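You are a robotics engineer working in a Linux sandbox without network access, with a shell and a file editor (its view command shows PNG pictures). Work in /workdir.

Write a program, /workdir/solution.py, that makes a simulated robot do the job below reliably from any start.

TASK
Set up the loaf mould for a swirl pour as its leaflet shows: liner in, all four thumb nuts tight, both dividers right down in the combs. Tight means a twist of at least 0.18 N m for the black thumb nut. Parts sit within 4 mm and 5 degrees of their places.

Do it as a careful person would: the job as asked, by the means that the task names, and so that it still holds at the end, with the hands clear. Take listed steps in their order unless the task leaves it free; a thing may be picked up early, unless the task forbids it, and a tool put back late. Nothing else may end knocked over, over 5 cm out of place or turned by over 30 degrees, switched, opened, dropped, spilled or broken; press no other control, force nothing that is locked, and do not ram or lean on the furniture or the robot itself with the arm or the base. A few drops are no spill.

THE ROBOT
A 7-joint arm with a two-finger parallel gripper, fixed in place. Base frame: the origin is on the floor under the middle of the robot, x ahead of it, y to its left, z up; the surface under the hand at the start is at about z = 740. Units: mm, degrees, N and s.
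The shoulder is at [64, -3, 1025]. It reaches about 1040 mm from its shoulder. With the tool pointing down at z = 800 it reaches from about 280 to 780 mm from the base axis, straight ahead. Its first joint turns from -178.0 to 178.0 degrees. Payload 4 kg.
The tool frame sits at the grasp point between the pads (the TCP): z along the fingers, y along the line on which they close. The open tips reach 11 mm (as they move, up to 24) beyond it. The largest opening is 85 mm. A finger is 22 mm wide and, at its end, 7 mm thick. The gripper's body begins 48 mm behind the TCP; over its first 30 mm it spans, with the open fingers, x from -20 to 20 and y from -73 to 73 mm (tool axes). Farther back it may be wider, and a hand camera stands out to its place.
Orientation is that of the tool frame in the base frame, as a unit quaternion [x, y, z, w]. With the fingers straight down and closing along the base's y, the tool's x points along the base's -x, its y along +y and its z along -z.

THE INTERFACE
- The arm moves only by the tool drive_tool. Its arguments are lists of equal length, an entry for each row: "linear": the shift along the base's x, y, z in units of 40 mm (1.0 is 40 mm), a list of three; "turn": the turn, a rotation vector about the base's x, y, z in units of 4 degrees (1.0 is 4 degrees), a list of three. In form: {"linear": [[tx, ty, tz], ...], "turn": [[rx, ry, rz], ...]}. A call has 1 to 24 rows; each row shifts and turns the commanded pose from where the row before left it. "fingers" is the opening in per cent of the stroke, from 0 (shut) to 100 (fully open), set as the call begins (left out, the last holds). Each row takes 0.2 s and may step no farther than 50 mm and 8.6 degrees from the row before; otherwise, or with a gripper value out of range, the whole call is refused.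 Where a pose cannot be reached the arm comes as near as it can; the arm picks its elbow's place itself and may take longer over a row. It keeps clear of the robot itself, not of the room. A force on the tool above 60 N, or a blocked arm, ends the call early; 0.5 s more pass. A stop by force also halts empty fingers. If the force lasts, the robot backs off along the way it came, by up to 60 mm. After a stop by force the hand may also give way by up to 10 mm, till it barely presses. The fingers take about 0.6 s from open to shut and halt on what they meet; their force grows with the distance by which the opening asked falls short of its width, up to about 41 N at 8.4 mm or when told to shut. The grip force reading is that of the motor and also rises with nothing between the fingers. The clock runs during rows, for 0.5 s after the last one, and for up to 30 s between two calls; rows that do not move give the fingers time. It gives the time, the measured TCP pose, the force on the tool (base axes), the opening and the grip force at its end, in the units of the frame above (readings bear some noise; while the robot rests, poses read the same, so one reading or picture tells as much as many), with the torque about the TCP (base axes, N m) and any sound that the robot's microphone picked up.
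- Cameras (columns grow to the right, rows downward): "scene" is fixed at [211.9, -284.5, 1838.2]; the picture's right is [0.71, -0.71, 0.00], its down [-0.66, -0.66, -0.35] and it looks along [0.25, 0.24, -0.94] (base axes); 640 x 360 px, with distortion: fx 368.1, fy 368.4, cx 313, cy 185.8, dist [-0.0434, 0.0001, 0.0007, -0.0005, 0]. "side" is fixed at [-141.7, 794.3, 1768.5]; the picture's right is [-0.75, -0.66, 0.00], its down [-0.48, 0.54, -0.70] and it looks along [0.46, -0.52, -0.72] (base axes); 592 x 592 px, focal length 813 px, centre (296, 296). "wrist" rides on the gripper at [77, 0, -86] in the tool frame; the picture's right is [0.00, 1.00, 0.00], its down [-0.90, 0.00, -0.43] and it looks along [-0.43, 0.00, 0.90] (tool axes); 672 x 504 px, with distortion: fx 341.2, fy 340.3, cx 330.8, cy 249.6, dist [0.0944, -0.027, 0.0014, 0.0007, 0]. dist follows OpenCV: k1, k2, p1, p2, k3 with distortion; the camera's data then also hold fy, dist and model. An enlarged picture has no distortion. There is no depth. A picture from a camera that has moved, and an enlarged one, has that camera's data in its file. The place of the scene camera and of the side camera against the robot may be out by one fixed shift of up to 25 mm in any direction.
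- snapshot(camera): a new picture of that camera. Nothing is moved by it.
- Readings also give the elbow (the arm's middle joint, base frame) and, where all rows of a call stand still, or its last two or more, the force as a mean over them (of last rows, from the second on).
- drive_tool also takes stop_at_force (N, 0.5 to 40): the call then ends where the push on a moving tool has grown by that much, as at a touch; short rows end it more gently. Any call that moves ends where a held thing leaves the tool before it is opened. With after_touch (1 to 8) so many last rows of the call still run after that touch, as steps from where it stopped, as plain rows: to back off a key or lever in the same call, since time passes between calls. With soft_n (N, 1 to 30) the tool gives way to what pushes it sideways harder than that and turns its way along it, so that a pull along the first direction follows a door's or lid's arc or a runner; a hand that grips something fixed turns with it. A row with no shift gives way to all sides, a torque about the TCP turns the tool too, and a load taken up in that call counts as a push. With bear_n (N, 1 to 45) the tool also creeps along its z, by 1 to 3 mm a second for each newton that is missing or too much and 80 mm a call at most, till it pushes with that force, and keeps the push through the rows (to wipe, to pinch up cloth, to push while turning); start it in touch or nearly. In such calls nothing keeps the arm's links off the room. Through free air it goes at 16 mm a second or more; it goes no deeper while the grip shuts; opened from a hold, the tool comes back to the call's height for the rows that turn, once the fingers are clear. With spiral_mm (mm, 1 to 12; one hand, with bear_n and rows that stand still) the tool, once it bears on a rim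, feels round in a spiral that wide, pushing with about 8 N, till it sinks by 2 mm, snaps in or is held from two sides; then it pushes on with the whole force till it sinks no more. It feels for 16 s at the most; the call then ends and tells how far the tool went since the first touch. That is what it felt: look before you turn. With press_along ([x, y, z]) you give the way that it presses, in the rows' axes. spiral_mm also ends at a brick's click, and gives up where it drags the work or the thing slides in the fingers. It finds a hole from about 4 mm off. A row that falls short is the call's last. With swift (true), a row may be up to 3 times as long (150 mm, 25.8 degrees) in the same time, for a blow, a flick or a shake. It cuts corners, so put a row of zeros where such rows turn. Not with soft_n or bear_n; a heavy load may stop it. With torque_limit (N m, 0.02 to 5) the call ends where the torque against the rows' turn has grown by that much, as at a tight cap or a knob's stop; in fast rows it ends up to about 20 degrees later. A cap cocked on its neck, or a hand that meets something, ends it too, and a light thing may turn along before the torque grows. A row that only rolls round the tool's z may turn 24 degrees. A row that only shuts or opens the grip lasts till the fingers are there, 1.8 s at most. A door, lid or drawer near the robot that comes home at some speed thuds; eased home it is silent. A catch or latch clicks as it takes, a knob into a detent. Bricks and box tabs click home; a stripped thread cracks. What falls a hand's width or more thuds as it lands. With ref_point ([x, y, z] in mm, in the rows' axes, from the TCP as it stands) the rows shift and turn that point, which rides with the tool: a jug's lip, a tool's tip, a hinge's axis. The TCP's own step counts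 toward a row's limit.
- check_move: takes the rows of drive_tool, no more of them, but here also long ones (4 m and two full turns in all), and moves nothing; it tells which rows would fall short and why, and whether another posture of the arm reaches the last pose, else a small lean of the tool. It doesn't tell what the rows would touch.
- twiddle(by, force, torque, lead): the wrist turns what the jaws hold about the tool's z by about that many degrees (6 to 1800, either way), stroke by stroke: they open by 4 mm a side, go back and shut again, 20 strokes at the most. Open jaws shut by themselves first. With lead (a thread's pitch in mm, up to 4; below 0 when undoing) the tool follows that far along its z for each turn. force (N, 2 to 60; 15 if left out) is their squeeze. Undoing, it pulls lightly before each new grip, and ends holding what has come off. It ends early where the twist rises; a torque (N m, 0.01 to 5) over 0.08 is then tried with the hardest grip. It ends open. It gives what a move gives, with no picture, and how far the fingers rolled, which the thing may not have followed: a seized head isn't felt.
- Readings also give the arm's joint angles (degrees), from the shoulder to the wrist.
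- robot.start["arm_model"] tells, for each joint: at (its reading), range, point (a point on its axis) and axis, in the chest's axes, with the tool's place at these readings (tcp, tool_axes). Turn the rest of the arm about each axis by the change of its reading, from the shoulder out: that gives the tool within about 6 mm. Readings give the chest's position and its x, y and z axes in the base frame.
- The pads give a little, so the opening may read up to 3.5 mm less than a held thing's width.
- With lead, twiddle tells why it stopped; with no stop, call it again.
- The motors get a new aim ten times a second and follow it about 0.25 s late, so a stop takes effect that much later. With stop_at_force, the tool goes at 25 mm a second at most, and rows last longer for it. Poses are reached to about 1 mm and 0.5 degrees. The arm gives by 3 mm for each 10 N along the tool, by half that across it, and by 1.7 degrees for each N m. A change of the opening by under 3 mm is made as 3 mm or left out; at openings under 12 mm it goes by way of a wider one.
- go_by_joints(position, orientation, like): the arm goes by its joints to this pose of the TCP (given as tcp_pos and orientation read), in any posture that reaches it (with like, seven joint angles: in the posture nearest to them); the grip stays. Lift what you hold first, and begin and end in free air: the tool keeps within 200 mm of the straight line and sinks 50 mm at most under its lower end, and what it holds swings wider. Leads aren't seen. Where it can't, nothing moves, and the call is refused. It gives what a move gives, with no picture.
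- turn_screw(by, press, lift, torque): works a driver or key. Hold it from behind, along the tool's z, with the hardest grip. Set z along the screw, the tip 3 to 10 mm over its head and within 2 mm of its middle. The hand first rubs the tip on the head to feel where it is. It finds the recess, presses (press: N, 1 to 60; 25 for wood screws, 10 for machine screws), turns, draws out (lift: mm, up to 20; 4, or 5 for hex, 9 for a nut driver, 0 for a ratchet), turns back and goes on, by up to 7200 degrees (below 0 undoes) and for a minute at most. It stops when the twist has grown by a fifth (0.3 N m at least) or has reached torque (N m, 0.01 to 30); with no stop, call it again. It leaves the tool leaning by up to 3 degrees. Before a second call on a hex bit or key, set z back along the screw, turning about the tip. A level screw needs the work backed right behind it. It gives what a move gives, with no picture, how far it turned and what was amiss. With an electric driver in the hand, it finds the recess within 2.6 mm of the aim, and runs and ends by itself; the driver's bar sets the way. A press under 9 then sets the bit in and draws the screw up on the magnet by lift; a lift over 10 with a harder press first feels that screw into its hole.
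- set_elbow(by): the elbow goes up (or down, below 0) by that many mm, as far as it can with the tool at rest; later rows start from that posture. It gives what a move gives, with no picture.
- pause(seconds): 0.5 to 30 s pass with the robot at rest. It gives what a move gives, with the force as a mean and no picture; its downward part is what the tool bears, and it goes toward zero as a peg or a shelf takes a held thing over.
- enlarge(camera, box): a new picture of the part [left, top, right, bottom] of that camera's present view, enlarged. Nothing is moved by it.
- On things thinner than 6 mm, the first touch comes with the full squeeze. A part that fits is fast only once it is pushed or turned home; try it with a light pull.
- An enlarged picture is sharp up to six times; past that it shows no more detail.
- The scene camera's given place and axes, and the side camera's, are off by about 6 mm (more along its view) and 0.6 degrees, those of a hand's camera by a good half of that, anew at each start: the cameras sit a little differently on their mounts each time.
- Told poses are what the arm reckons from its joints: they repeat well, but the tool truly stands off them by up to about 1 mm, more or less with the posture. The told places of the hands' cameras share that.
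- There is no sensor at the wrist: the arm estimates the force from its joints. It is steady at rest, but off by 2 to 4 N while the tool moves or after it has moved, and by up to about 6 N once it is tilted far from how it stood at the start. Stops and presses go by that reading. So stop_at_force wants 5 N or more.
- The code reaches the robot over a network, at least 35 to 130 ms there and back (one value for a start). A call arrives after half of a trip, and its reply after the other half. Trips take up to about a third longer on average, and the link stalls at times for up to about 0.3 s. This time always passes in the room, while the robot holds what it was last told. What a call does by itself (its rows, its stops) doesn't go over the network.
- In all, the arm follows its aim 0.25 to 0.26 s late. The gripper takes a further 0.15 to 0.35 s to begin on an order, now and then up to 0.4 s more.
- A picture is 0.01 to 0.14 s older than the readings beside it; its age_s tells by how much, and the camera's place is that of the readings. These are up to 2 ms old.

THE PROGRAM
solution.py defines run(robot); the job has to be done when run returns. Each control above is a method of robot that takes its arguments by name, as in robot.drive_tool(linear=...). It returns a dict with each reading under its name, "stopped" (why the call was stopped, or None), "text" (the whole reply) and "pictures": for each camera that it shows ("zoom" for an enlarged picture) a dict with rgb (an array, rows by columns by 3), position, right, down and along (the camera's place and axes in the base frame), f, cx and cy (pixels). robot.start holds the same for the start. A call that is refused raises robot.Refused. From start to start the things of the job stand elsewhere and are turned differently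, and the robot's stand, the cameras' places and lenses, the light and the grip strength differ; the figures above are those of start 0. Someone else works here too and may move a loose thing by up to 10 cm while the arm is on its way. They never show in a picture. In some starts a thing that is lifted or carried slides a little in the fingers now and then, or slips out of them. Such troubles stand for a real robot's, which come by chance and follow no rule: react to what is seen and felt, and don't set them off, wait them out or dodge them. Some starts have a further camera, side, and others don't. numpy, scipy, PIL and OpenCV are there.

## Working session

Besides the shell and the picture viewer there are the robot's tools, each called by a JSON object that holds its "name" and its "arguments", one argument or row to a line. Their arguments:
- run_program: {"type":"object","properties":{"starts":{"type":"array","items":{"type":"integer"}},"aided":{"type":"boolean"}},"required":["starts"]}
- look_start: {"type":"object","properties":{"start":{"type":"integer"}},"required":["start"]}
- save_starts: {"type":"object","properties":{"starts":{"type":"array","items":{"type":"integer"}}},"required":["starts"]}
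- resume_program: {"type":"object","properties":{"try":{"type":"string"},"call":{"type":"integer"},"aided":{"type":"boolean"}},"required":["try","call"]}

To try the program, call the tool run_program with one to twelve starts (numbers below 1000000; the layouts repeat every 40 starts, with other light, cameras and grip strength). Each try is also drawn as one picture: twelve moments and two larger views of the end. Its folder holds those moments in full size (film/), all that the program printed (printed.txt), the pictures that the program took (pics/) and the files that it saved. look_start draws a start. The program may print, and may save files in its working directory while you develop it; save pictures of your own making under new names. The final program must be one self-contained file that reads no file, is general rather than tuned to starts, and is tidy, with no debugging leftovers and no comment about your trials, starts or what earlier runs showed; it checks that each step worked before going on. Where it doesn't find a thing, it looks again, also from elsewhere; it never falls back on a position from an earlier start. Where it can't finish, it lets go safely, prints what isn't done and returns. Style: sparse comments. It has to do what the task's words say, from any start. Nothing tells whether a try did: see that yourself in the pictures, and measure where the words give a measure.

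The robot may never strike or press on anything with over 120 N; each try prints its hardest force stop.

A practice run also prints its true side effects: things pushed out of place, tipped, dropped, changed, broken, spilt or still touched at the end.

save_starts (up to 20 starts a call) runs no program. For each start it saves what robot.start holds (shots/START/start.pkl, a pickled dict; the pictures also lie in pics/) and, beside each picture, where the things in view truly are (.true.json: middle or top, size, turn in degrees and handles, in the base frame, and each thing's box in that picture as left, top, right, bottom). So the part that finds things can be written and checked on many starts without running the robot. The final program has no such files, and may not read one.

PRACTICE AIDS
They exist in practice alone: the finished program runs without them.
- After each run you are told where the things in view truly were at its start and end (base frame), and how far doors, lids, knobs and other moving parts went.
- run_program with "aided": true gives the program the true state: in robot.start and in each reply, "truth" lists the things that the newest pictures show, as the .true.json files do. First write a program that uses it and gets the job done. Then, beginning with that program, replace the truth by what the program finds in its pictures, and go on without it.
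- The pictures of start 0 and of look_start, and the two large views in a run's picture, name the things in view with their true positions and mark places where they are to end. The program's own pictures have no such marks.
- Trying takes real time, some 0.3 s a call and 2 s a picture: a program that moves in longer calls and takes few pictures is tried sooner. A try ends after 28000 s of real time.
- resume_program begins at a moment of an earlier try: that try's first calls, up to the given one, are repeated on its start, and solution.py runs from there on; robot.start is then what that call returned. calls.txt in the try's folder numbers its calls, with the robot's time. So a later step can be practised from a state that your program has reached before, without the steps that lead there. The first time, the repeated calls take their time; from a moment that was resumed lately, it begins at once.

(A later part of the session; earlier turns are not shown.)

```bash
cd /workdir && cat src/d_arm.py src/f_nuts.py src/g_run.py
```

```text
# ---------------------------------------------------------------- moving

class Trouble(Exception):
    """A step cannot be done."""


class Slipped(Exception):
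    """The held part has left the fingers."""


class Askew(Exception):
    """The held part sits so badly in the fingers that it has to be taken afresh."""


def pointing_down(p, yaw, pitch=0.0):
    return frame(p) @ rz(yaw) @ rx(180) @ ry(pitch)


def slant(hand):
    return 180 - tilt_of(hand)


class Arm:
    def __init__(self, robot):
        self.robot = robot
        model = robot.start['arm_model']
        joints = np.array(model['point'])
        self.shoulder = np.array(robot.start['chest position']) + (*joints[0, :2], joints[1, 2])
        self.upper, self.fore = norm(joints[3] - joints[1]), norm(joints[5] - joints[3])
        self.wrist = norm(model['tcp'] - joints[5])
        self.mend, self.bias, self.least_gap = np.eye(4), np.zeros(3), 0
        self.take(robot.start)
        self.lens = View(robot.snapshot(camera='wrist')['pictures']['wrist'], self.gap, self.mend)

    def take(self, reply):
        self.reply, self.stopped, self.resting = reply, reply['stopped'], False
        self.pose = frame(reply['tcp_pos'] + self.bias)
        self.pose[:3, :3] = Rotation.from_quat(reply['orientation']).as_matrix()
        self.gap = reply['finger_gap']
        if self.least_gap and (self.gap < self.least_gap or 'left the tool' in (self.stopped or '')):
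            self.least_gap = 0
            raise Slipped

    def pause(self, seconds=0.5):
        self.take(self.robot.pause(seconds=seconds))
        self.resting = True

    def look(self, point=None):
        """A picture from the hand; with a point, enlarged to about 4 px a millimetre there."""
        if not self.resting:
            self.pause()
        if point is None:
            picture = self.robot.snapshot(camera='wrist')['pictures']['wrist']
        else:
            camera, full = self.pose @ MOUNT @ self.mend, np.array(self.lens.rgb.shape[1::-1])
            half = full / 2 * min(self.lens.f[0] / 4 / apply(inv(camera), point)[2], 0.9)
            middle = np.clip(self.lens.project(point, camera), half, full - half)
            part = np.r_[middle - half, middle + half].astype(int).tolist()
            picture = self.robot.enlarge(camera='wrist', box=part)['pictures']['zoom']
        view = View(picture, self.gap, self.mend)
        self.pose, self.bias = view.hand, view.hand[:3, 3] - self.reply['tcp_pos']
        return view

    def posture(self, T):
        """Joint angles with the elbow on top, or None out of reach."""
        d = apply(T, (0, 0, -self.wrist)) - self.shoulder
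        length, a, b = norm(d), self.upper, self.fore
        if not abs(a - b) < length < a + b:
            return None
        j1 = np.degrees(np.arctan2(d[1], d[0]))
        j2 = np.degrees(np.arccos(d[2] / length) - np.arccos((a * a + length ** 2 - b * b) / (2 * a * length)))
        j4 = np.degrees(np.arccos((length ** 2 - a * a - b * b) / (2 * a * b)))
        R = inv(rz(j1) @ ry(j2 + j4)) @ T
        j5, j7 = -np.degrees(np.arctan2(R[1, 2], R[0, 2])), 180 - np.degrees(np.arctan2(R[2, 1], -R[2, 0]))
        return np.array([j1, j2, 0, j4, j5, tilt_of(R), wrap(j7)])

    def reaches(self, T):
        j = self.posture(T)
        return j is not None and 24 < j[3] < 138 and abs(j[4]) < 100 and 14 < j[5] < 112 and abs(j[6]) < 168

    def drawn_in(self, T):
        """T, or the nearest pose toward the shoulder that the stretched arm still reaches."""
        d = apply(T, (0, 0, -self.wrist)) - self.shoulder
        room = np.sqrt(max((self.upper + self.fore - 18) ** 2 - d[2] ** 2, 0))
        return shift(*(-unit(d[:2]) * max(norm(d[:2]) - room, 0)), 0) @ T

    def heading(self, T):
        j = self.posture(self.drawn_in(T))
        return j[0] + j[4] * np.cos(np.radians(j[5])) + j[6]

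    def rows(self, poses, **options):
        for first in range(0, len(poses), 24):
            steps = list(zip([self.pose] + poses[first:first + 23], poses[first:first + 24]))
            self.take(self.robot.drive_tool(linear=[((b - a)[:3, 3] / 40).tolist() for a, b in steps],
                                            turn=[(turn_of(b @ inv(a)) / 4).tolist() for a, b in steps], **options))
            if self.stopped:
                return

    def line(self, a, b, step):
        spin = self.heading(b) - self.heading(a)
        rest = turn_of(rz(-spin) @ b @ inv(a))
        count = int(max(norm((b - a)[:3, 3]) / step, (abs(spin) + norm(rest)) / 8)) + 1
        return [at(rz(spin * u) @ frame(turn=rest * u) @ a, (a + (b - a) * u)[:3, 3])
                for u in np.arange(1, count + 1) / count]

    def go(self, *waypoints, step=40.0, **options):
        poses = [self.pose]
        for T in waypoints:
            poses += self.line(poses[-1], T, step)
        self.rows(poses[1:], **options)

    def swing(self, T):
        """A free move by the joints, which also brings the elbow back on top."""
        for P in (T, self.drawn_in(shift(0, 0, 80) @ T)):
            try:
                return self.take(self.robot.go_by_joints(
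                    position=P[:3, 3].tolist(), orientation=Rotation.from_matrix(P[:3, :3]).as_quat().tolist(),
                    like=self.posture(P).tolist()))
            except self.robot.Refused as e:
                log('REFUSED', e)
                continue
        self.go(T)

    def rise(self, by):
        self.go(self.drawn_in(shift(0, 0, by) @ self.pose), step=15)

    def bear(self, force, rows, **options):
        self.rows([self.pose] * rows, bear_n=force, press_along=[0, 0, -1], **options)

    def open_to(self, gap):
        self.least_gap = 0
        self.rows([self.pose], fingers=float(np.clip(gap / 0.85, 0, 100)))

    def shut_on(self, width):
        """Shuts the fingers; True if a thing of this width is between them."""
        self.open_to(0)
        if abs(self.gap - width) < min(2.5, 0.6 * width):
            self.least_gap = max(width - 5, 0.35 * width)
        return self.least_gap > 0


# ---------------------------------------------------------------- the thumb nuts

KNOB = (0, 0, -5)
NUT_WIDTH, NUT_OPENING = 27.5, 37
NUT_SEAT = WALL_TOP + COMB.size[2] + NUT.size[2]
NUT_TRAVEL = ROD_TOP + NUT.size[2] - NUT_SEAT
THREAD = 6.0
SNUG, TIGHT = 0.1, 0.32


def nut_grasp(spin=15, lean=0, depth=5, aside=0):
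    """The hand on two flats of the knob, leaning about the line between them."""
    return frame(KNOB) @ pointing_down((0, 0, 0), spin, lean) @ shift(aside, 0, depth - tip_reach(NUT_WIDTH))


class Nuts:
    def __init__(self, job):
        self.job, self.arm = job, job.arm
        self.spots, self.board = [], None

    def seat(self, rod):
        return shift(*rod, NUT_SEAT)

    def scout(self, y):
        job = self.job
        views = job.overlook(y, 4)
        if y == RIGHT:
            _, T = search(BOARD, views, job.top - 20 + BOARD.size[2], (500, y), 200, np.arange(0, 180, 2), 1)[0]
            fit = Fit([(BOARD, SAME)], T, views, (3, 3, .3, .1, .1, 2), job.solids())
            log('board', pf(fit))
            self.board = fit.T
        self.spots = [p for p in dark_spots(views, (520, y), 340) if not job.in_mould(p)]
        log('spots', *self.spots, DBG[1][:7])

    def inspect(self, point):
        """The pose of the nut at about this point, from two sides; None if there is none."""
        arm, views = self.arm, []
        outward = rz(np.degrees(np.arctan2(*(point - arm.shoulder)[1::-1])))
        stands = []
        for side in (-100, 100):
            poses = [frame(point) @ outward @ pointing_down((x, side, 155), 0, 25.5) for x in range(-32, -200, -25)]
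            stands.append(next((T for T in poses if arm.reaches(T) and self.room(T) > 10), arm.drawn_in(poses[-1])))
        for T in sorted(stands, key=lambda T: norm((T - arm.pose)[:3, 3])):
            self.job.travel(T)
            views.append(arm.look(point))
        for middle in [point] + dark_spots(views, point[:2], 70)[:1]:
            fit = search_nut(views, middle, (11, 11, 11))
            log('nut', middle, pf(fit))
            draw(fit, f'n{_N[0]}', 1)
            if fit.share > 0.7 and fit.seen > 40:
                return fit.T
        return None

    def find(self):
        for y in (None, RIGHT, MIDDLE, LEFT, RIGHT):
            if y is not None:
                self.scout(y)
            while self.spots:
                T = self.inspect(self.spots.pop(0))
                if T is not None:
                    return T
                if y is None:
                    break
        raise Trouble('no thumb nut in sight')

    def room(self, hand):
        """How far the hand keeps off everything known, with its jaws open or on a nut."""
        job = self.job
        middle = frame(self.board[:3, 3])
        table, wall, leaflet = shift(0, 0, job.top - 20), middle @ shift(0, -285, 0), middle @ shift(215, 0, 0)
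        things = job.solids() + [(self.board, BOARD.boxes), (table, SLAB), (wall @ rx(-90), SLAB), (leaflet @ ry(-66), SLAB)]
        things += [(frame(p), np.array([box((-14, 14), (-14, 14), (-20, 10))])) for p in self.spots]
        ours = hand, np.concatenate([hand_boxes(NUT_OPENING), hand_boxes(NUT_WIDTH), CAMERA_AND_WRIST])
        return min(clearance(ours, thing) for thing in things)

    def workable(self, hand):
        return all(self.arm.reaches(P) for P in (hand, hand @ shift(0, 0, -30), shift(0, 0, 40) @ hand))

    def on_rod(self, grip, rod):
        """The best place on the rod for a nut so held, or None."""
        places = [self.seat(rod) @ rz(yaw) for yaw in range(0, 360, 30)]
        hands = [(self.job.base @ place @ inv(grip), place) for place in places]
        good = [(abs(self.arm.posture(hand)[4]) + abs(self.arm.posture(hand)[6]), place) for hand, place in hands
                if slant(hand) < 34 and self.workable(hand) and self.room(hand) > 0]
        return min(good, key=lambda g: g[0])[1] if good else None

    def pitches(self, grip):
        """(cost, pitch) of the hand that lay a nut so held down upright, on its side or, failing that, on its top."""
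        options = []
        for pitch in np.arange(-35, 66, 2.5):
            tilt = tilt_of(pointing_down((0, 0, 0), 0, pitch) @ grip)
            if tilt < 18:
                options.append((100 + 1.5 * tilt + abs(pitch), pitch))
            elif abs(tilt - 90) < 3 or tilt > 177:
                options.append((3 * tilt + abs(pitch), pitch))
        return sorted(options)

    def on_board(self, grip):
        """The hand's pose that lays a nut so held down better on the board, or None."""
        arm = self.arm
        spots = [self.board[:3, 3] + (x, y, 0) for x in (-100, -40, 20) for y in (20, -30)]
        spots = [p for p in spots if all(norm((p - other)[:2]) > 60 for other in self.spots)]
        spots.sort(key=lambda p: abs(norm((p - arm.shoulder)[:2]) - 500))
        for _, pitch in self.pitches(grip)[:3]:
            for spot in spots:
                hands = []
                for yaw in range(-180, 180, 20):
                    hand = pointing_down(spot, yaw, pitch)
                    low = apply(hand @ grip, NUT.points)[:, 2].min()
                    hand = shift(*(spot - apply(hand @ grip, KNOB))[:2], spot[2] - low + 0.3) @ hand
                    if self.workable(hand):
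                        hands.append((abs(arm.posture(hand)[6]), hand))
                for _, hand in sorted(hands, key=lambda h: h[0]):
                    hand = shift(0, 0, np.clip(0.5 - self.room(hand), 0, 2.5)) @ hand
                    if self.room(hand) > 0.4:
                        return hand
        return None

    def plan(self, T, rod):
        """The grasp that brings the nut onto the rod, or else closest to upright."""
        options = []
        for lean in np.arange(-180, 180, 7.5):
            laid = self.pitches(inv(nut_grasp(lean=lean)))
            if not laid:
                continue
            onward = 2 * abs(lean) if abs(lean) <= 30 else laid[0][0]
            for spin in range(15, 360, 30):
                hand = T @ nut_grasp(spin, lean)
                if slant(hand) < 56 and self.workable(hand):
                    cost = onward + slant(hand) + 0.15 * abs(self.arm.posture(hand)[6])
                    options += [(cost + 8 * (5 - depth) + 3 * abs(aside), (spin, lean, depth, aside))
                                for depth in (5, 3, 1) for aside in (0, -4, 4, -7, 7)]
        for margin in (1.5, 0.3, -1):
            for _, how in sorted(options):
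                grasp = nut_grasp(*how)
                if all(self.room(T @ grasp @ shift(0, 0, back)) > margin for back in (0, -15)):
                    if self.on_rod(inv(grasp), rod) is not None or self.on_board(inv(grasp)) is not None:
                        log('plan', np.array(how), margin, f'slant {slant(T @ grasp):.0f}', self.arm.posture(T @ grasp).round())
                        return grasp
        raise Trouble('a thumb nut is out of reach')

    def sight(self, T, sigma, solids=()):
        """The fit of a nut that is expected at T, in a close picture."""
        view = self.arm.look(apply(T, KNOB))
        fits = [Fit([(NUT, SAME)], T @ shift(0, 0, z) @ rz(spin), [view], sigma, solids, (8, 4, 2, 2))
                for spin in (0, -10, 10) for z in (0, -2, 2)]
        fit = max(fits, key=lambda f: round(f.share, 1))
        draw(fit, f's{_N[0]}', 1)
        return fit

    def take(self, T, grasp):
        job, arm = self.job, self.arm
        job.travel(T @ grasp @ shift(0, 0, -30))
        arm.open_to(NUT_OPENING + 12)
        fit = self.sight(T, (2, 2, 1, 1, 1, 5))
        log('hover', p6(inv(T) @ fit.T), pf(fit))
        if fit.share < 0.6:
            return False
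        T = frame((fit.T - T)[:3, 3] * (1, 1, 0)) @ T
        arm.go(T @ grasp @ shift(0, 0, -15), fingers=NUT_OPENING / 0.85)
        arm.go(T @ grasp, stop_at_force=10)
        if not arm.shut_on(NUT_WIDTH - 0.5):
            job.let_go(NUT_OPENING)
            return False
        job.held, job.grip, job.source = NUT, inv(arm.pose) @ T, T
        arm.rise(30)
        self.in_hand()
        return True

    def in_hand(self):
        """Measures how the nut sits in the fingers."""
        job, arm = self.job, self.arm
        fit = self.sight(arm.pose @ job.grip, (2, 2, 2, 3, 3, 8))
        log('held', p6(inv(arm.pose @ job.grip) @ fit.T), pf(fit), held_truth(job, fit.T))
        if fit.share > 0.6:
            job.grip = inv(arm.pose) @ fit.T

    def turn_over(self):
        job = self.job
        hand = self.on_board(job.grip)
        if hand is None:
            raise Trouble('no room to turn a thumb nut over')
        log('lay', f'slant {slant(hand):.0f} tilt {tilt_of(hand @ job.grip):.0f}', self.arm.posture(hand))
        job.lay_down(hand, NUT_OPENING)
        self.spots.insert(0, np.r_[apply(hand @ job.grip, KNOB)[:2], TABLE_Z + 19])

    def slip_on(self, place):
        """Slips the held nut over its rod, down to where the thread begins."""
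        job, arm = self.job, self.arm
        for _ in range(5):
            job.travel(job.above(place, NUT_TRAVEL + 15))
            self.in_hand()
            if not job.check_mould([arm.look()]):
                job.find_mould()
                continue
            arm.go(job.above(place, NUT_TRAVEL + 5), stop_at_force=10)
            self.in_hand()
            job.check_mould([arm.look()])
            log('REL', p6(inv(job.base @ place) @ arm.pose @ job.grip))
            arm.go(job.above(place, NUT_TRAVEL + 3))
            arm.go(job.above(place, 3), stop_at_force=6, step=2)
            log('height', job.height(place))
            if job.height(place) > NUT_TRAVEL - 5:
                arm.bear(8, 3, spiral_mm=3)
                log('height spiral', job.height(place))
            self.in_hand()
            if job.height(place) < NUT_TRAVEL - 5:
                return job.let_go(NUT_OPENING)
        raise Trouble('a thumb nut does not go over its rod')

    def put_on(self, rod):
        for _ in range(9):
            try:
                T = self.find()
                if self.take(T, self.plan(T, rod)):
                    place = self.on_rod(self.job.grip, rod)
                    if place is not None:
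                        return self.slip_on(place)
                    self.turn_over()
            except Slipped:
                log('SLIPPED nut')
                self.job.held, self.spots = None, []
                self.arm.pause(2)
        raise Trouble('could not put a thumb nut on')

    def measure(self, rod, height):
        """The pose in the mould of the nut on this rod, expected at this height over its seat; None if it is not there."""
        job, arm = self.job, self.arm
        for _ in range(2):
            seat = job.base @ self.seat(rod)
            outward = np.degrees(np.arctan2(*(seat[:3, 3] - arm.shoulder)[1::-1]))
            T = shift(*seat[:2, 3], seat[2, 3] + height) @ rz(outward + 30)
            job.travel(T @ nut_grasp() @ shift(0, 0, -30))
            if job.check_mould([arm.look()]):
                break
            job.find_mould()
        seat = job.base @ self.seat(rod)
        fit = self.sight(at(T, seat[:3, 3] + (0, 0, height)), (.3, .3, 2, 1, 1, 8))
        log('on rod', rod, (fit.T - seat)[:3, 3], pf(fit), held_truth(job, fit.T, NUT))
        return level(inv(job.base) @ fit.T, NUT_SEAT + (fit.T - seat)[2, 3]) if fit.share > 0.6 else None

    def turn(self, nut, degrees, torque):
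        """Turns the nut down; gives how far the fingers rolled and whether the torque was reached."""
        arm, rolled, reached = self.arm, 0, False
        if not 0 < arm.gap - NUT_OPENING + 2 < 8:
            arm.open_to(NUT_OPENING)
        arm.go(self.job.base @ nut @ nut_grasp(depth=6.5), stop_at_force=12)
        for _ in range(6):
            reply = arm.robot.twiddle(by=float(np.clip(degrees - rolled, 6, 1800)), force=15, torque=torque, lead=1.0)
            arm.take(reply)
            rolled, reached = rolled + reply['fingers rolled'], 'torque' in (reply['stopped'] or '')
            log('turned', f'{degrees:.0f}', torque, reply['fingers rolled'], reply['strokes'], reply['stopped'])
            if reached or rolled > degrees - 30:
                break
        arm.rise(30)
        return rolled, reached

    def run_down(self, rod):
        for _ in range(3):
            self.put_on(rod)
            nut = self.measure(rod, THREAD + 0.5)
            if nut is not None:
                return self.turn(nut, 360 * (THREAD - 0.5), SNUG)
        raise Trouble('a thumb nut does not stay on its rod')

    def tighten(self, rod, torque):
        """Turns the nut until it resists with this torque; gives how far it turned."""
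        nut = self.measure(rod, 0.5)
        if nut is None:
            raise Trouble('a thumb nut is not down on its comb')
        rolled, reached = self.turn(nut, 1800, torque)
        if not reached:
            raise Trouble('a thumb nut does not get tight')
        return rolled

    def clamp(self, end):
        """Runs both nuts of a comb down before tightening either, since one alone would tip the comb."""
        job = self.job
        rods = [rod for rod in RODS if rod[0] * end > 0]
        for rod in rods:
            self.run_down(rod)
        save(job, f'down{end}')
        self.tighten(rods[1], SNUG)
        for k in range(6):
            if self.tighten(rods[k % 2], TIGHT) < 40 and k > 1:
                break
        for rod in rods:
            nut = self.measure(rod, 0)
            if nut is None or nut[2, 3] > NUT_SEAT + 2:
                raise Trouble('a thumb nut is not down on its comb')
            job.placed.append((NUT, nut))
        index = next(k for k, (shape, rel) in enumerate(job.placed) if shape is COMB and rel[0, 3] * end > 0)
        _, place = job.placed.pop(index)
        job.travel(self.arm.drawn_in(at(self.arm.pose, apply(job.base @ place, (0, -15, 100)))))
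        fit = job.examine(COMB, place)
        job.placed.insert(index, (COMB, level(inv(job.base) @ fit.T, place[2, 3]) if fit else place))
        save(job, f'done{len(job.placed)}')


# ---------------------------------------------------------------- the leaflet's steps

def run(robot):
    robot = Spy(robot)
    job = Job(robot)
    nuts = Nuts(job)
    steps = [('finding the base', job.survey),
             ('first long wall', lambda: job.long_wall(-1)), ('second long wall', lambda: job.long_wall(1)),
             ('first short wall', lambda: job.short_wall(-1)), ('second short wall', lambda: job.short_wall(1)),
             ('liner', job.liner),
             ('first comb', lambda: job.comb(-1)), ('second comb', lambda: job.comb(1)),
             ('first two thumb nuts', lambda: nuts.clamp(-1)), ('last two thumb nuts', lambda: nuts.clamp(1)),
             ('first divider', lambda: job.divider(-1)), ('second divider', lambda: job.divider(1))]
    resume(job, steps)
    try:
        while steps:
            steps[0][1]()
            steps.pop(0)
        print('The mould is set up.')
    except (Trouble, robot.Refused) as trouble:
        log('TROUBLE', trouble)
        print(f'Stopped: {trouble}. Not done: {", ".join(name for name, _ in steps)}.')
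    try:
        if job.held:
            job.put_back()
    except Slipped:
        print('The part in the hand slipped out.')
    job.arm.rise(max(1000 - job.arm.pose[2, 3], 0))
```

```bash
cd /workdir && cat src/e_job.py; cat dev.py mk.sh lg.sh
```

```text
# ---------------------------------------------------------------- the mould

CLEAR_Z = 885.0
LEFT, MIDDLE, RIGHT = 260, -60, -390
ON_TABLE = (3, 3, .3, .05, .05, 1)


class Way:
    """How a kind of part is taken and set in; heights are over its seat."""

    def __init__(self, side, point, width, depth, opening, entry, engaged, drop=0, ledge=0, slab=False,
                 pitches=(0,), turns=(0, 180)):
        self.side, self.point, self.width, self.depth, self.opening = side, point, width, depth, opening
        self.entry, self.engaged, self.drop, self.ledge = entry, engaged, drop, ledge
        self.slab, self.pitches, self.turns = slab, pitches, turns

    def grasps(self):
        for pitch in self.pitches:
            lean = np.radians(abs(pitch))
            height = tip_reach(self.width) * np.cos(lean) + 11 * np.sin(lean) - self.depth
            for flip in (0, 180):
                yield shift(0, self.point[1], 0) @ rz(flip) @ pointing_down((self.point[0], 0, height), 0, pitch)


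WAYS = {LONG: Way(LEFT, (45, 0), 12, 20, 24, entry=8, engaged=5.5, ledge=22, slab=True, turns=(0,)),
        SHORT: Way(LEFT, (-5, 0), 12, 20, 24, entry=69, engaged=62, slab=True),
        LINER: Way(RIGHT, (30, 33.9), 9.2, 11, 24, entry=69, engaged=62, drop=9),
        COMB: Way(RIGHT, (0, -14.5), 51, 11, 66, entry=28, engaged=2, turns=(0,),
                  pitches=(0, -10, 10, -20, 20, -30, 30, 40, 48)),
        DIVIDER: Way(LEFT, (45, 0), 3, 15, 16, entry=80, engaged=8, ledge=10, slab=True)}


class Job:
    def __init__(self, robot):
        self.arm = Arm(robot)
        self.base, self.top, self.placed = None, TABLE_Z + 20, []
        self.held, self.grip, self.source = None, SAME, None
        self.vacant = None

    def mould(self):
        return [(BASE, SAME)] + self.placed

    def solids(self):
        return [(self.base @ rel, shape.boxes, 0.0) for shape, rel in self.mould()]

    def in_mould(self, point):
        return (abs(apply(inv(self.base), point)[:2]) < (165, 75)).all()

    def travel(self, T):
        """Up, across and down; with small things or none in the hand, across by the joints."""
        arm = self.arm
        askew = abs(arm.reply['joint angles'][2]) > 15 and self.held in (None, NUT)
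        if askew or norm((T - arm.pose)[:2, 3]) > 15 or norm(turn_of(T @ inv(arm.pose))) > 20:
            z = CLEAR_Z + (75 if self.held in (None, NUT) else max(self.held.size[2], 25))
            z += 40 * (max(slant(arm.pose), slant(T)) > 34)
            up, over = [arm.drawn_in(at(P, (*P[:2, 3], max(P[2, 3], z)))) for P in (arm.pose, T)]
            if self.held not in (None, NUT):
                return arm.go(up, over, T)
            if norm((up - arm.pose)[:3, 3]) > 5:
                arm.go(up)
            arm.swing(over)
        if norm((T - arm.pose)[:3, 3]) > 2 or norm(turn_of(T @ inv(arm.pose))) > 2:
            arm.go(T)

    def overlook(self, y, count=2):
        views = []
        for x, aside, pitch in ((560, 30, 22), (380, -30, 18), (420, 30, 0), (490, -50, 24))[:count]:
            self.travel(self.arm.drawn_in(pointing_down((x, y + aside, 1090), 0, pitch)))
            views.append(self.arm.look())
        return views

    def survey(self):
        """Finds the bare base and calibrates the hand camera on it."""
        arm = self.arm
        for x, aside in ((440, 0), (400, 80), (480, -80)):
            self.travel(pointing_down((x, MIDDLE + aside, 1150), 0, 25.5))
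            views = [arm.look()]
            _, base = search(BASE, views, self.top, (500, MIDDLE), 250, np.arange(0, 180, 1.5), 1)[0]
            fit = Fit([(BASE, SAME)], base, views, (5, 5, 5, .3, .3, 2))
            log('base', pf(fit))
            if fit.share < 0.4:
                continue
            for y, z, yaw, pitch in ((70, 200, 90, 0), (0, 150, 90, 30), (110, 200, 0, 0), (-110, 200, 0, 0),
                                     (0, 150, -90, 30), (-70, 200, -90, 0)):
                self.travel(arm.drawn_in(pointing_down(fit.T[:3, 3] + (0, y, z), yaw, pitch)))
                views.append(arm.look())
            mend, base, share = calibrate(views, fit.T)
            log('cal', p6(mend), pz(base), share)
            if share > 0.75:
                arm.mend, self.base, self.top = mend, base, base[2, 3]
                return
        raise Trouble('the base is not in sight')

    def check_mould(self, views, others=()):
        """Takes the mould's pose afresh; False if it is not about where it was."""
        for widths in ((6, 3, 2, 1.5), (20, 12, 6, 3, 2, 1.5)):
            fit = Fit(self.mould(), level(self.base, self.top), views, ON_TABLE, others, widths)
            log('  mould', p6(inv(self.base) @ fit.T), f'{fit.share:.2f}/{fit.seen}')
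            draw(fit, f'm{_N[0]}')
            if fit.share > 0.4:
                self.base = fit.T
                return True
        return False

    def find_mould(self):
        for count in (2, 4):
            views = self.overlook(self.base[1, 3], count)
            yaws = yaw_of(self.base) + np.arange(-60, 60, 1.5)
            known = self.base
            for _, self.base in search(BASE, views, self.top, known[:2, 3], 160, yaws, 2):
                if self.check_mould(views):
                    return
            self.base = known
        raise Trouble('the mould is not in sight')

    def find(self, shape):
        """The pose of a loose part; of those that show about equally well, the nearest."""
        way = WAYS[shape]
        for y, count in ((way.side, 2), (MIDDLE, 2), (way.side, 4), (LEFT + RIGHT - way.side, 2)):
            views, found = self.overlook(y, count), []
            yaws = np.arange(0, 360 / len(way.turns), 1.5)
            for ground in (BOARD.size[2], 0):
                for score, T in search(shape, views, self.top - 20 + ground + shape.size[2], (520, y), 290, yaws, 5):
                    fit = Fit([(shape, SAME)], T, views, (3, 3, .7, .3, .3, 1.5), self.solids())
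                    log('  cand', shape.name, ground, f'{score:.2f}', pf(fit))
                    if fit.share > 0.5 and score * fit.share > 0.3 and not self.in_mould(T[:3, 3]):
                        found.append((score * fit.share ** 3, fit.T))
                if found:
                    good = [T for worth, T in found if worth > 0.7 * max(f[0] for f in found)]
                    return min(good, key=lambda T: norm(T[:3, 3] - self.arm.shoulder))
        raise Trouble(f'no {shape.name} in sight')

    def plan(self, shape, T, goal, turns):
        """The grasp, and the part's turn at its goal, that suit the arm best; None if there is none."""
        arm, options = self.arm, []
        for grasp in WAYS[shape].grasps():
            for turn in turns:
                poses = [T @ grasp, goal @ rz(turn) @ grasp]
                if all(arm.reaches(P) and arm.reaches(shift(0, 0, 40) @ P) for P in poses):
                    cost = sum(abs(arm.posture(P)[6]) for P in poses) + 30 * tilt_of(grasp @ rx(180))
                    options.append((cost, grasp, rz(turn)))
        return min(options, key=lambda o: o[0])[1:] if options else None

    def take(self, shape, T, grasp):
        arm, way = self.arm, WAYS[shape]
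        self.travel(arm.drawn_in(shift(0, 0, 70) @ T @ grasp))
        fit = Fit([(shape, SAME)], T, [arm.look()], (3, 3, .3, .2, .2, 1), self.solids(), (10, 4, 2, 1.5))
        log('hover', shape.name, pf(fit))
        draw(fit, f'f{_N[0]}')
        if fit.share < 0.5:
            return False
        arm.go(shift(0, 0, way.depth + 10) @ fit.T @ grasp, fingers=way.opening / 0.85)
        arm.go(fit.T @ grasp, stop_at_force=10)
        if not arm.stopped and arm.shut_on(way.width):
            self.held, self.grip, self.source = shape, inv(grasp), fit.T
            if shape is LINER and self.vacant is None:
                self.vacant = level(fit.T, fit.T[2, 3] - shape.size[2])
            arm.rise(30)
            return True
        self.let_go(way.opening)
        return False

    def let_go(self, opening):
        self.arm.open_to(opening)
        self.held = None
        self.arm.go(self.arm.pose @ shift(0, 0, -30), step=12)

    def lay_down(self, hand, opening):
        self.travel(shift(0, 0, 25) @ hand)
        self.arm.go(hand, stop_at_force=10, step=4)
        self.let_go(opening)

    def put_back(self):
        """Lowers the held part to where it came from and lets it settle between the fingers."""
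        self.travel(shift(0, 0, 60) @ self.source @ inv(self.grip))
        self.arm.go(shift(0, 0, -5) @ self.source @ inv(self.grip), stop_at_force=10, step=4)
        self.arm.open_to(self.arm.gap + 4)
        self.let_go(self.arm.gap + 9)

    def fetch(self, shape, place, T=None):
        """Takes the part, by way of the liner's vacant spot if it lies too far; gives its place as it is held."""
        way = WAYS[shape]
        for _ in range(6):
            T = self.find(shape) if T is None else T
            direct = self.plan(shape, T, self.base @ place, way.turns)
            if direct:
                if self.take(shape, T, direct[0]):
                    return place @ direct[1]
            else:
                spot = None if self.vacant is None else self.vacant @ shift(0, 0, shape.size[2])
                nearer = spot is not None and self.plan(shape, T, spot, (0, 180))
                if not nearer:
                    raise Trouble(f'the {shape.name} is out of reach')
                if self.take(shape, T, nearer[0]):
                    self.lay_down(spot @ nearer[1] @ nearer[0], way.opening)
            T = None
        raise Trouble(f'could not take the {shape.name}')

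    def size_up(self):
        """Looks how the part sits in the fingers and where the mould is; False if the mould has been moved."""
        arm, shape = self.arm, self.held
        views, stand = [arm.look()], arm.pose
        if WAYS[shape].slab:
            for way in (-1, 1):
                arm.go(stand @ shift(7 * way, 3 * way, 0), stop_at_force=10)
                views.append(arm.look())
            seen = [view.from_hand() for view in views]
            part = Fit([(shape.wire, SAME)], slide_of(shape.wire, self.grip, seen), seen, (.5, .3, .3, .2, .3, .3),
                       widths=(2.5, 2, 1.5))
        else:
            fits = (Fit([(shape, SAME)], self.grip @ shift(x, 0, z) @ ry(pitch), [views[0].from_hand()], (1, .3, .7, 1, 1.5, .3))
                    for z in (0, -4, -8) for x in (0, -3, 3, -6, 6) for pitch in (0, -5, 5))
            part = next(fits)
            for fit in fits:
                if part.by_edge > 0.8:
                    break
                part = fit if fit.by_edge > part.by_edge + 0.1 else part
        self.grip = part.T
        log('size', shape.name, 'grip', p6(rx(180) @ self.grip), f'{part.share:.2f}/{part.by_edge:.2f}/{part.seen}', held_truth(self, arm.pose @ part.T))
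        draw(part, f'h{_N[0]}')
        if WAYS[shape].slab and (part.share < 0.7 or slant(self.grip) > 5.5):
            raise Askew
        return self.check_mould(views, [(view.hand @ part.T, shape.boxes, 1) for view in views])

    def above(self, place, height):
        return self.base @ shift(0, 0, height) @ place @ inv(self.grip)

    def height(self, place):
        return (inv(self.base) @ self.arm.pose @ self.grip)[2, 3] - place[2, 3]

    def level_off(self, place):
        """Rests the held slab on the ledge beside its slot, which undoes any sag and tells how low it hangs."""
        arm, way = self.arm, WAYS[self.held]
        ledge = shift(0, -np.sign(place[1, 3]) * way.ledge, 0) @ place
        arm.go(self.above(ledge, self.height(place)))
        arm.go(self.above(ledge, way.entry - 10), stop_at_force=8, step=4)
        log('ledge', self.height(place) - way.entry)
        if arm.stopped:
            part = arm.pose @ self.grip
            part = part @ ry(np.degrees(np.arcsin(part[2, 0])))
            self.grip = inv(arm.pose) @ shift(0, 0, way.entry - self.height(place)) @ part
        arm.go(self.above(ledge, way.entry + 6))

    def hook_in(self, place):
        """Lowers one corner of a divider into its comb and slides it home there, which leaves the other all the play."""
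        end, entry = np.sign(self.grip[0, 0]), WAYS[DIVIDER].entry
        pivot = shift(end * DIVIDER.size[0] / 2, 0, 15 - DIVIDER.size[2])
        poses = [self.above(place @ shift(end * x, 0, 0) @ pivot @ ry(end * tilt) @ inv(pivot), entry + z)
                 for x, z, tilt in ((-3, 4, 5), (-3, -15, 5), (2, -15, 5), (2.2, -15, 3), (2.4, -15, 1),
                                    (2.5, -15, -1), (0.7, -20, 0))]
        self.arm.go(poses[0], step=4)
        self.arm.go(*poses[1:], step=2, stop_at_force=12)

    def set_in(self, place):
        arm, way = self.arm, WAYS[self.held]
        over_rods = ROD_TOP + 20 + self.held.size[2] - place[2, 3]
        for _ in range(4):
            self.travel(self.above(place, max(way.entry + 45, over_rods)))
            if not self.size_up():
                self.find_mould()
                continue
            if way.ledge:
                self.level_off(place)
            arm.go(self.above(place, way.entry + 6), stop_at_force=12)
            if not self.size_up():
                continue
            log('REL', p6(inv(self.base @ place) @ arm.pose @ self.grip))
            if self.held is DIVIDER:
                self.hook_in(place)
            else:
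                arm.go(self.above(place, way.entry + 4))
            if not arm.stopped:
                arm.go(self.above(place, way.drop or -2), stop_at_force=8, step=4)
            log('height', self.height(place))
            before = np.inf
            while self.held is not DIVIDER and way.engaged < self.height(place) < before - 2:
                before = self.height(place)
                arm.bear(12, 3, spiral_mm=3 if before > way.entry - 3 else 2)
                log('height spiral', self.height(place))
            if self.height(place) < way.engaged:
                if self.height(place) > way.drop + 2:
                    arm.bear(18, 20)
                    log('height push', self.height(place))
                return
            if way.slab:
                break
        raise Askew

    def examine(self, shape, place):
        """The fit of a part that is about in its place, seen from two sides."""
        arm, views = self.arm, []
        stand = at(arm.pose, (*arm.pose[:2, 3], self.top + place[2, 3] + 100))
        for side in (-65, 65):
            arm.go(arm.drawn_in(at(stand, (*arm.pose[:2, 3], stand[2, 3]))), arm.drawn_in(stand @ shift(0, side, 0)), fingers=100)
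            views.append(arm.look())
        if not self.check_mould(views, [(self.base @ place, shape.boxes, 1)]):
            return None
        fits = [Fit([(shape, SAME)], self.base @ shift(0, 0, z) @ place, views, (1.5, 1.5, 2, .7, .7, .5), self.solids())
                for z in (0, 5, 10, 20)]
        fit = max(fits, key=lambda f: round(f.share * 5))
        log('placed', shape.name, p6(inv(self.base @ place) @ fit.T), pf(fit), held_truth(self, fit.T, shape))
        draw(fit, f'p{_N[0]}')
        return fit if fit.share > 0.5 else None

    def fit_part(self, shape, place):
        way, T = WAYS[shape], None
        for _ in range(5):
            try:
                place = self.fetch(shape, place, T)
                save(self, f'held{len(self.placed)}')
                try:
                    self.set_in(place)
                except Askew:
                    log('ASKEW')
                    self.put_back()
                    T = None
                    continue
            except Slipped:
                log('SLIPPED', shape.name)
                self.held, T = None, None
                self.arm.pause(2)
                continue
            self.let_go(way.opening)
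            fit = self.examine(shape, place)
            T = fit and fit.T
            if fit and norm(apply(T, shape.points) - apply(self.base @ place, shape.points)).max() < 3:
                self.placed.append((shape, level(inv(self.base) @ T, place[2, 3])))
                save(self, f'done{len(self.placed)}')
                return
        raise Trouble(f'the {shape.name} does not stay in its place')

    def spanning(self, shape, local, near, z):
        """The level place whose x runs between the two points of the placed shapes that lie nearest to `near`."""
        points = np.concatenate([apply(rel, local) for s, rel in self.placed if s is shape])
        a, b = (points[norm(points[:, :2] - n).argmin()] for n in near)
        return shift(*(a + b)[:2] / 2, z) @ rz(np.degrees(np.arctan2(*(b - a)[1::-1])))

    def long_wall(self, side):
        self.fit_part(LONG, shift(0, side * WALL_Y, WALL_TOP) @ rz(90 + 90 * side))

    def short_wall(self, end):
        self.fit_part(SHORT, self.spanning(LONG, [(-DADO_X, 2, 0), (DADO_X, 2, 0)],
                                           [(end * DADO_X, -WALL_Y), (end * DADO_X, WALL_Y)], WALL_TOP))

    def liner(self):
        self.fit_part(LINER, shift(0, 0, LINER.size[2]))

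    def comb(self, end):
        self.fit_part(COMB, shift(end * (ROD_X + 0.2), 0, WALL_TOP + COMB.size[2]) @ rz(-90 * end))

    def divider(self, side):
        self.fit_part(DIVIDER, self.spanning(COMB, [(-10, -28, 0), (10, -28, 0)],
                                             [(-107, 10 * side), (107, 10 * side)], 3 + DIVIDER.size[2]))

import pickle, time, os, sys
np.set_printoptions(precision=2,suppress=True,linewidth=200)
_L=open('log.txt','w'); _T0=time.time(); _N=[0]; _V=[]
def log(*a):
    print(f'{time.time()-_T0:5.0f} #{_N[0]}',*a,file=_L); _L.flush()
def pz(T): return f'[{T[0,3]:.2f} {T[1,3]:.2f} {T[2,3]:.2f} y{yaw_of(T):.2f} t{tilt_of(T):.2f}]'
def p6(T): return f'{T[:3,3]}{turn_of(T)}'
class Spy:
    def __init__(s,r): s._r=r; s.start=r.start; s.Refused=r.Refused; s.truth=r.start.get('truth'); s.quiet=False
    def __getattr__(s,n):
        f=getattr(s._r,n)
        def g(**kw):
            r=f(**kw); _N[0]+=1
            if 'truth' in r: s.truth=r['truth']
            if 'tcp_pos' in r and n not in('snapshot','enlarge'):
                k={a:b for a,b in kw.items() if a not in('linear','turn','position','orientation','like')}
                d=np.sum(kw['linear'],0)*40 if 'linear' in kw else ''
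                extra=[l for l in r['text'].split('\n') if not l.startswith(('t:','tcp_pos','orientation','wrist_force','moment','finger_gap','grip_force','joint','elbow','chest'))]
                extra=[l for l in extra if not l.startswith('mean force')]
                if n!='pause' or extra: log('   .',n[:5],len(kw.get('linear',[])),d,k,'t',r['t'],'p',*r['tcp_pos'],'F',*r['wrist_force'],'M',*r['moment'],'g',r['finger_gap'],r['grip_force'],'j',*np.round(r['joint angles']).astype(int),*[e[:60] for e in extra])
            return r
        return g
_look=Arm.look
def look(s,box=None):
    v=_look(s,box); v.n=_N[0]
    pickle.dump({k:x for k,x in v.__dict__.items() if k!='rgb'},open(f'view{v.n:04d}.pkl','wb'))
    return v
Arm.look=look
SH={s.name:s for s in (BASE,LONG,SHORT,LINER,COMB,DIVIDER,NUT)}
def save(j,tag):
    st=dict(mend=j.arm.mend,bias=j.arm.bias,base=j.base,top=j.top,placed=[(s.name,T) for s,T in j.placed],held=j.held and j.held.name,grip=j.grip,n=_N[0],vacant=j.vacant,source=j.source)
    pickle.dump(st,open(f'st_{tag}.pkl','wb')); log('SAVE',tag,_N[0])
def restore(j,f):
    st=pickle.load(open(f,'rb')); j.arm.mend,j.arm.bias,j.base,j.grip=st['mend'],st['bias'],st['base'],st['grip']
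    j.top=st.get('top',760.); j.vacant=st.get('vacant'); j.source=st.get('source'); j.placed=[(SH[n],T) for n,T in st['placed']]; j.held=SH.get(st['held']); _N[0]=st['n']; j.arm.take(j.arm.reply)
def draw(fit,name,scale=2):
    ims={}
    for view,pts,pix,nor in fit.marks:
        im=ims.setdefault(id(view),cv2.resize(view.rgb[...,::-1],None,fx=scale,fy=scale,interpolation=cv2.INTER_CUBIC))
        q=view.project(apply(fit.T,pts)); r=((q-pix)*nor).sum(1)
        for a,e in zip(q,r): cv2.circle(im,tuple(np.rint(((a+.5)*scale-.5)*16).astype(int).tolist()),24,(0,255,0) if abs(e)<.8 else (0,0,255),-1,cv2.LINE_AA,4)
    for k,im in enumerate(ims.values()): cv2.imwrite(f'{name}_{k}.jpg',im)
def pf(f): return f'{pz(f.T)} sh{f.share:.2f}/{f.by_edge:.2f}/{f.seen} sg{f.sigma}'

NAMES={'long wall':'long mould','short wall':'short mould','liner':'liner','comb':'comb','divider':'divider','thumb nut':'nut'}
def held_truth(j,T,shape=None):
    shape=shape or j.held; tr=j.arm.robot.truth
    if not tr: return ''
    th=tr['things'] if isinstance(tr,dict) else tr
    c=apply(T,(0,-14.5 if shape.name=='comb' else 0,-shape.size[2]/2))
    th=[x for x in th if NAMES[shape.name] in x['name']]
    if not th: return 'TRUTH none'
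    x=min(th,key=lambda x:norm(np.array(x['centre'])-c))
    return f"TRUTH {np.round(T[:3,:3].T@(np.array(x['centre'])-c),1)} tilt {x['tilt']}/{tilt_of(T):.1f} yaw {x['yaw']}"
def resume(j,steps):
    if os.path.exists('/workdir/resume.pkl'):
        restore(j,'/workdir/resume.pkl'); n=len(j.placed)
        del steps[:{9:9,11:10,12:11}.get(n,n+1)]
#!/bin/bash
cd /workdir; cat src/[a-z]_*.py dev.py "$@" > solution.py; python3 -m py_compile solution.py
#!/bin/bash
# lg.sh run [pattern-to-drop]
f=$(ls -d /workdir/runs/$1*/ | head -1)log.txt
grep -v "${2:-   \. }" $f | sed 's/^ *[0-9]* //; s/ sg\[[^]]*\]//' | cut -c1-${3:-230}
```

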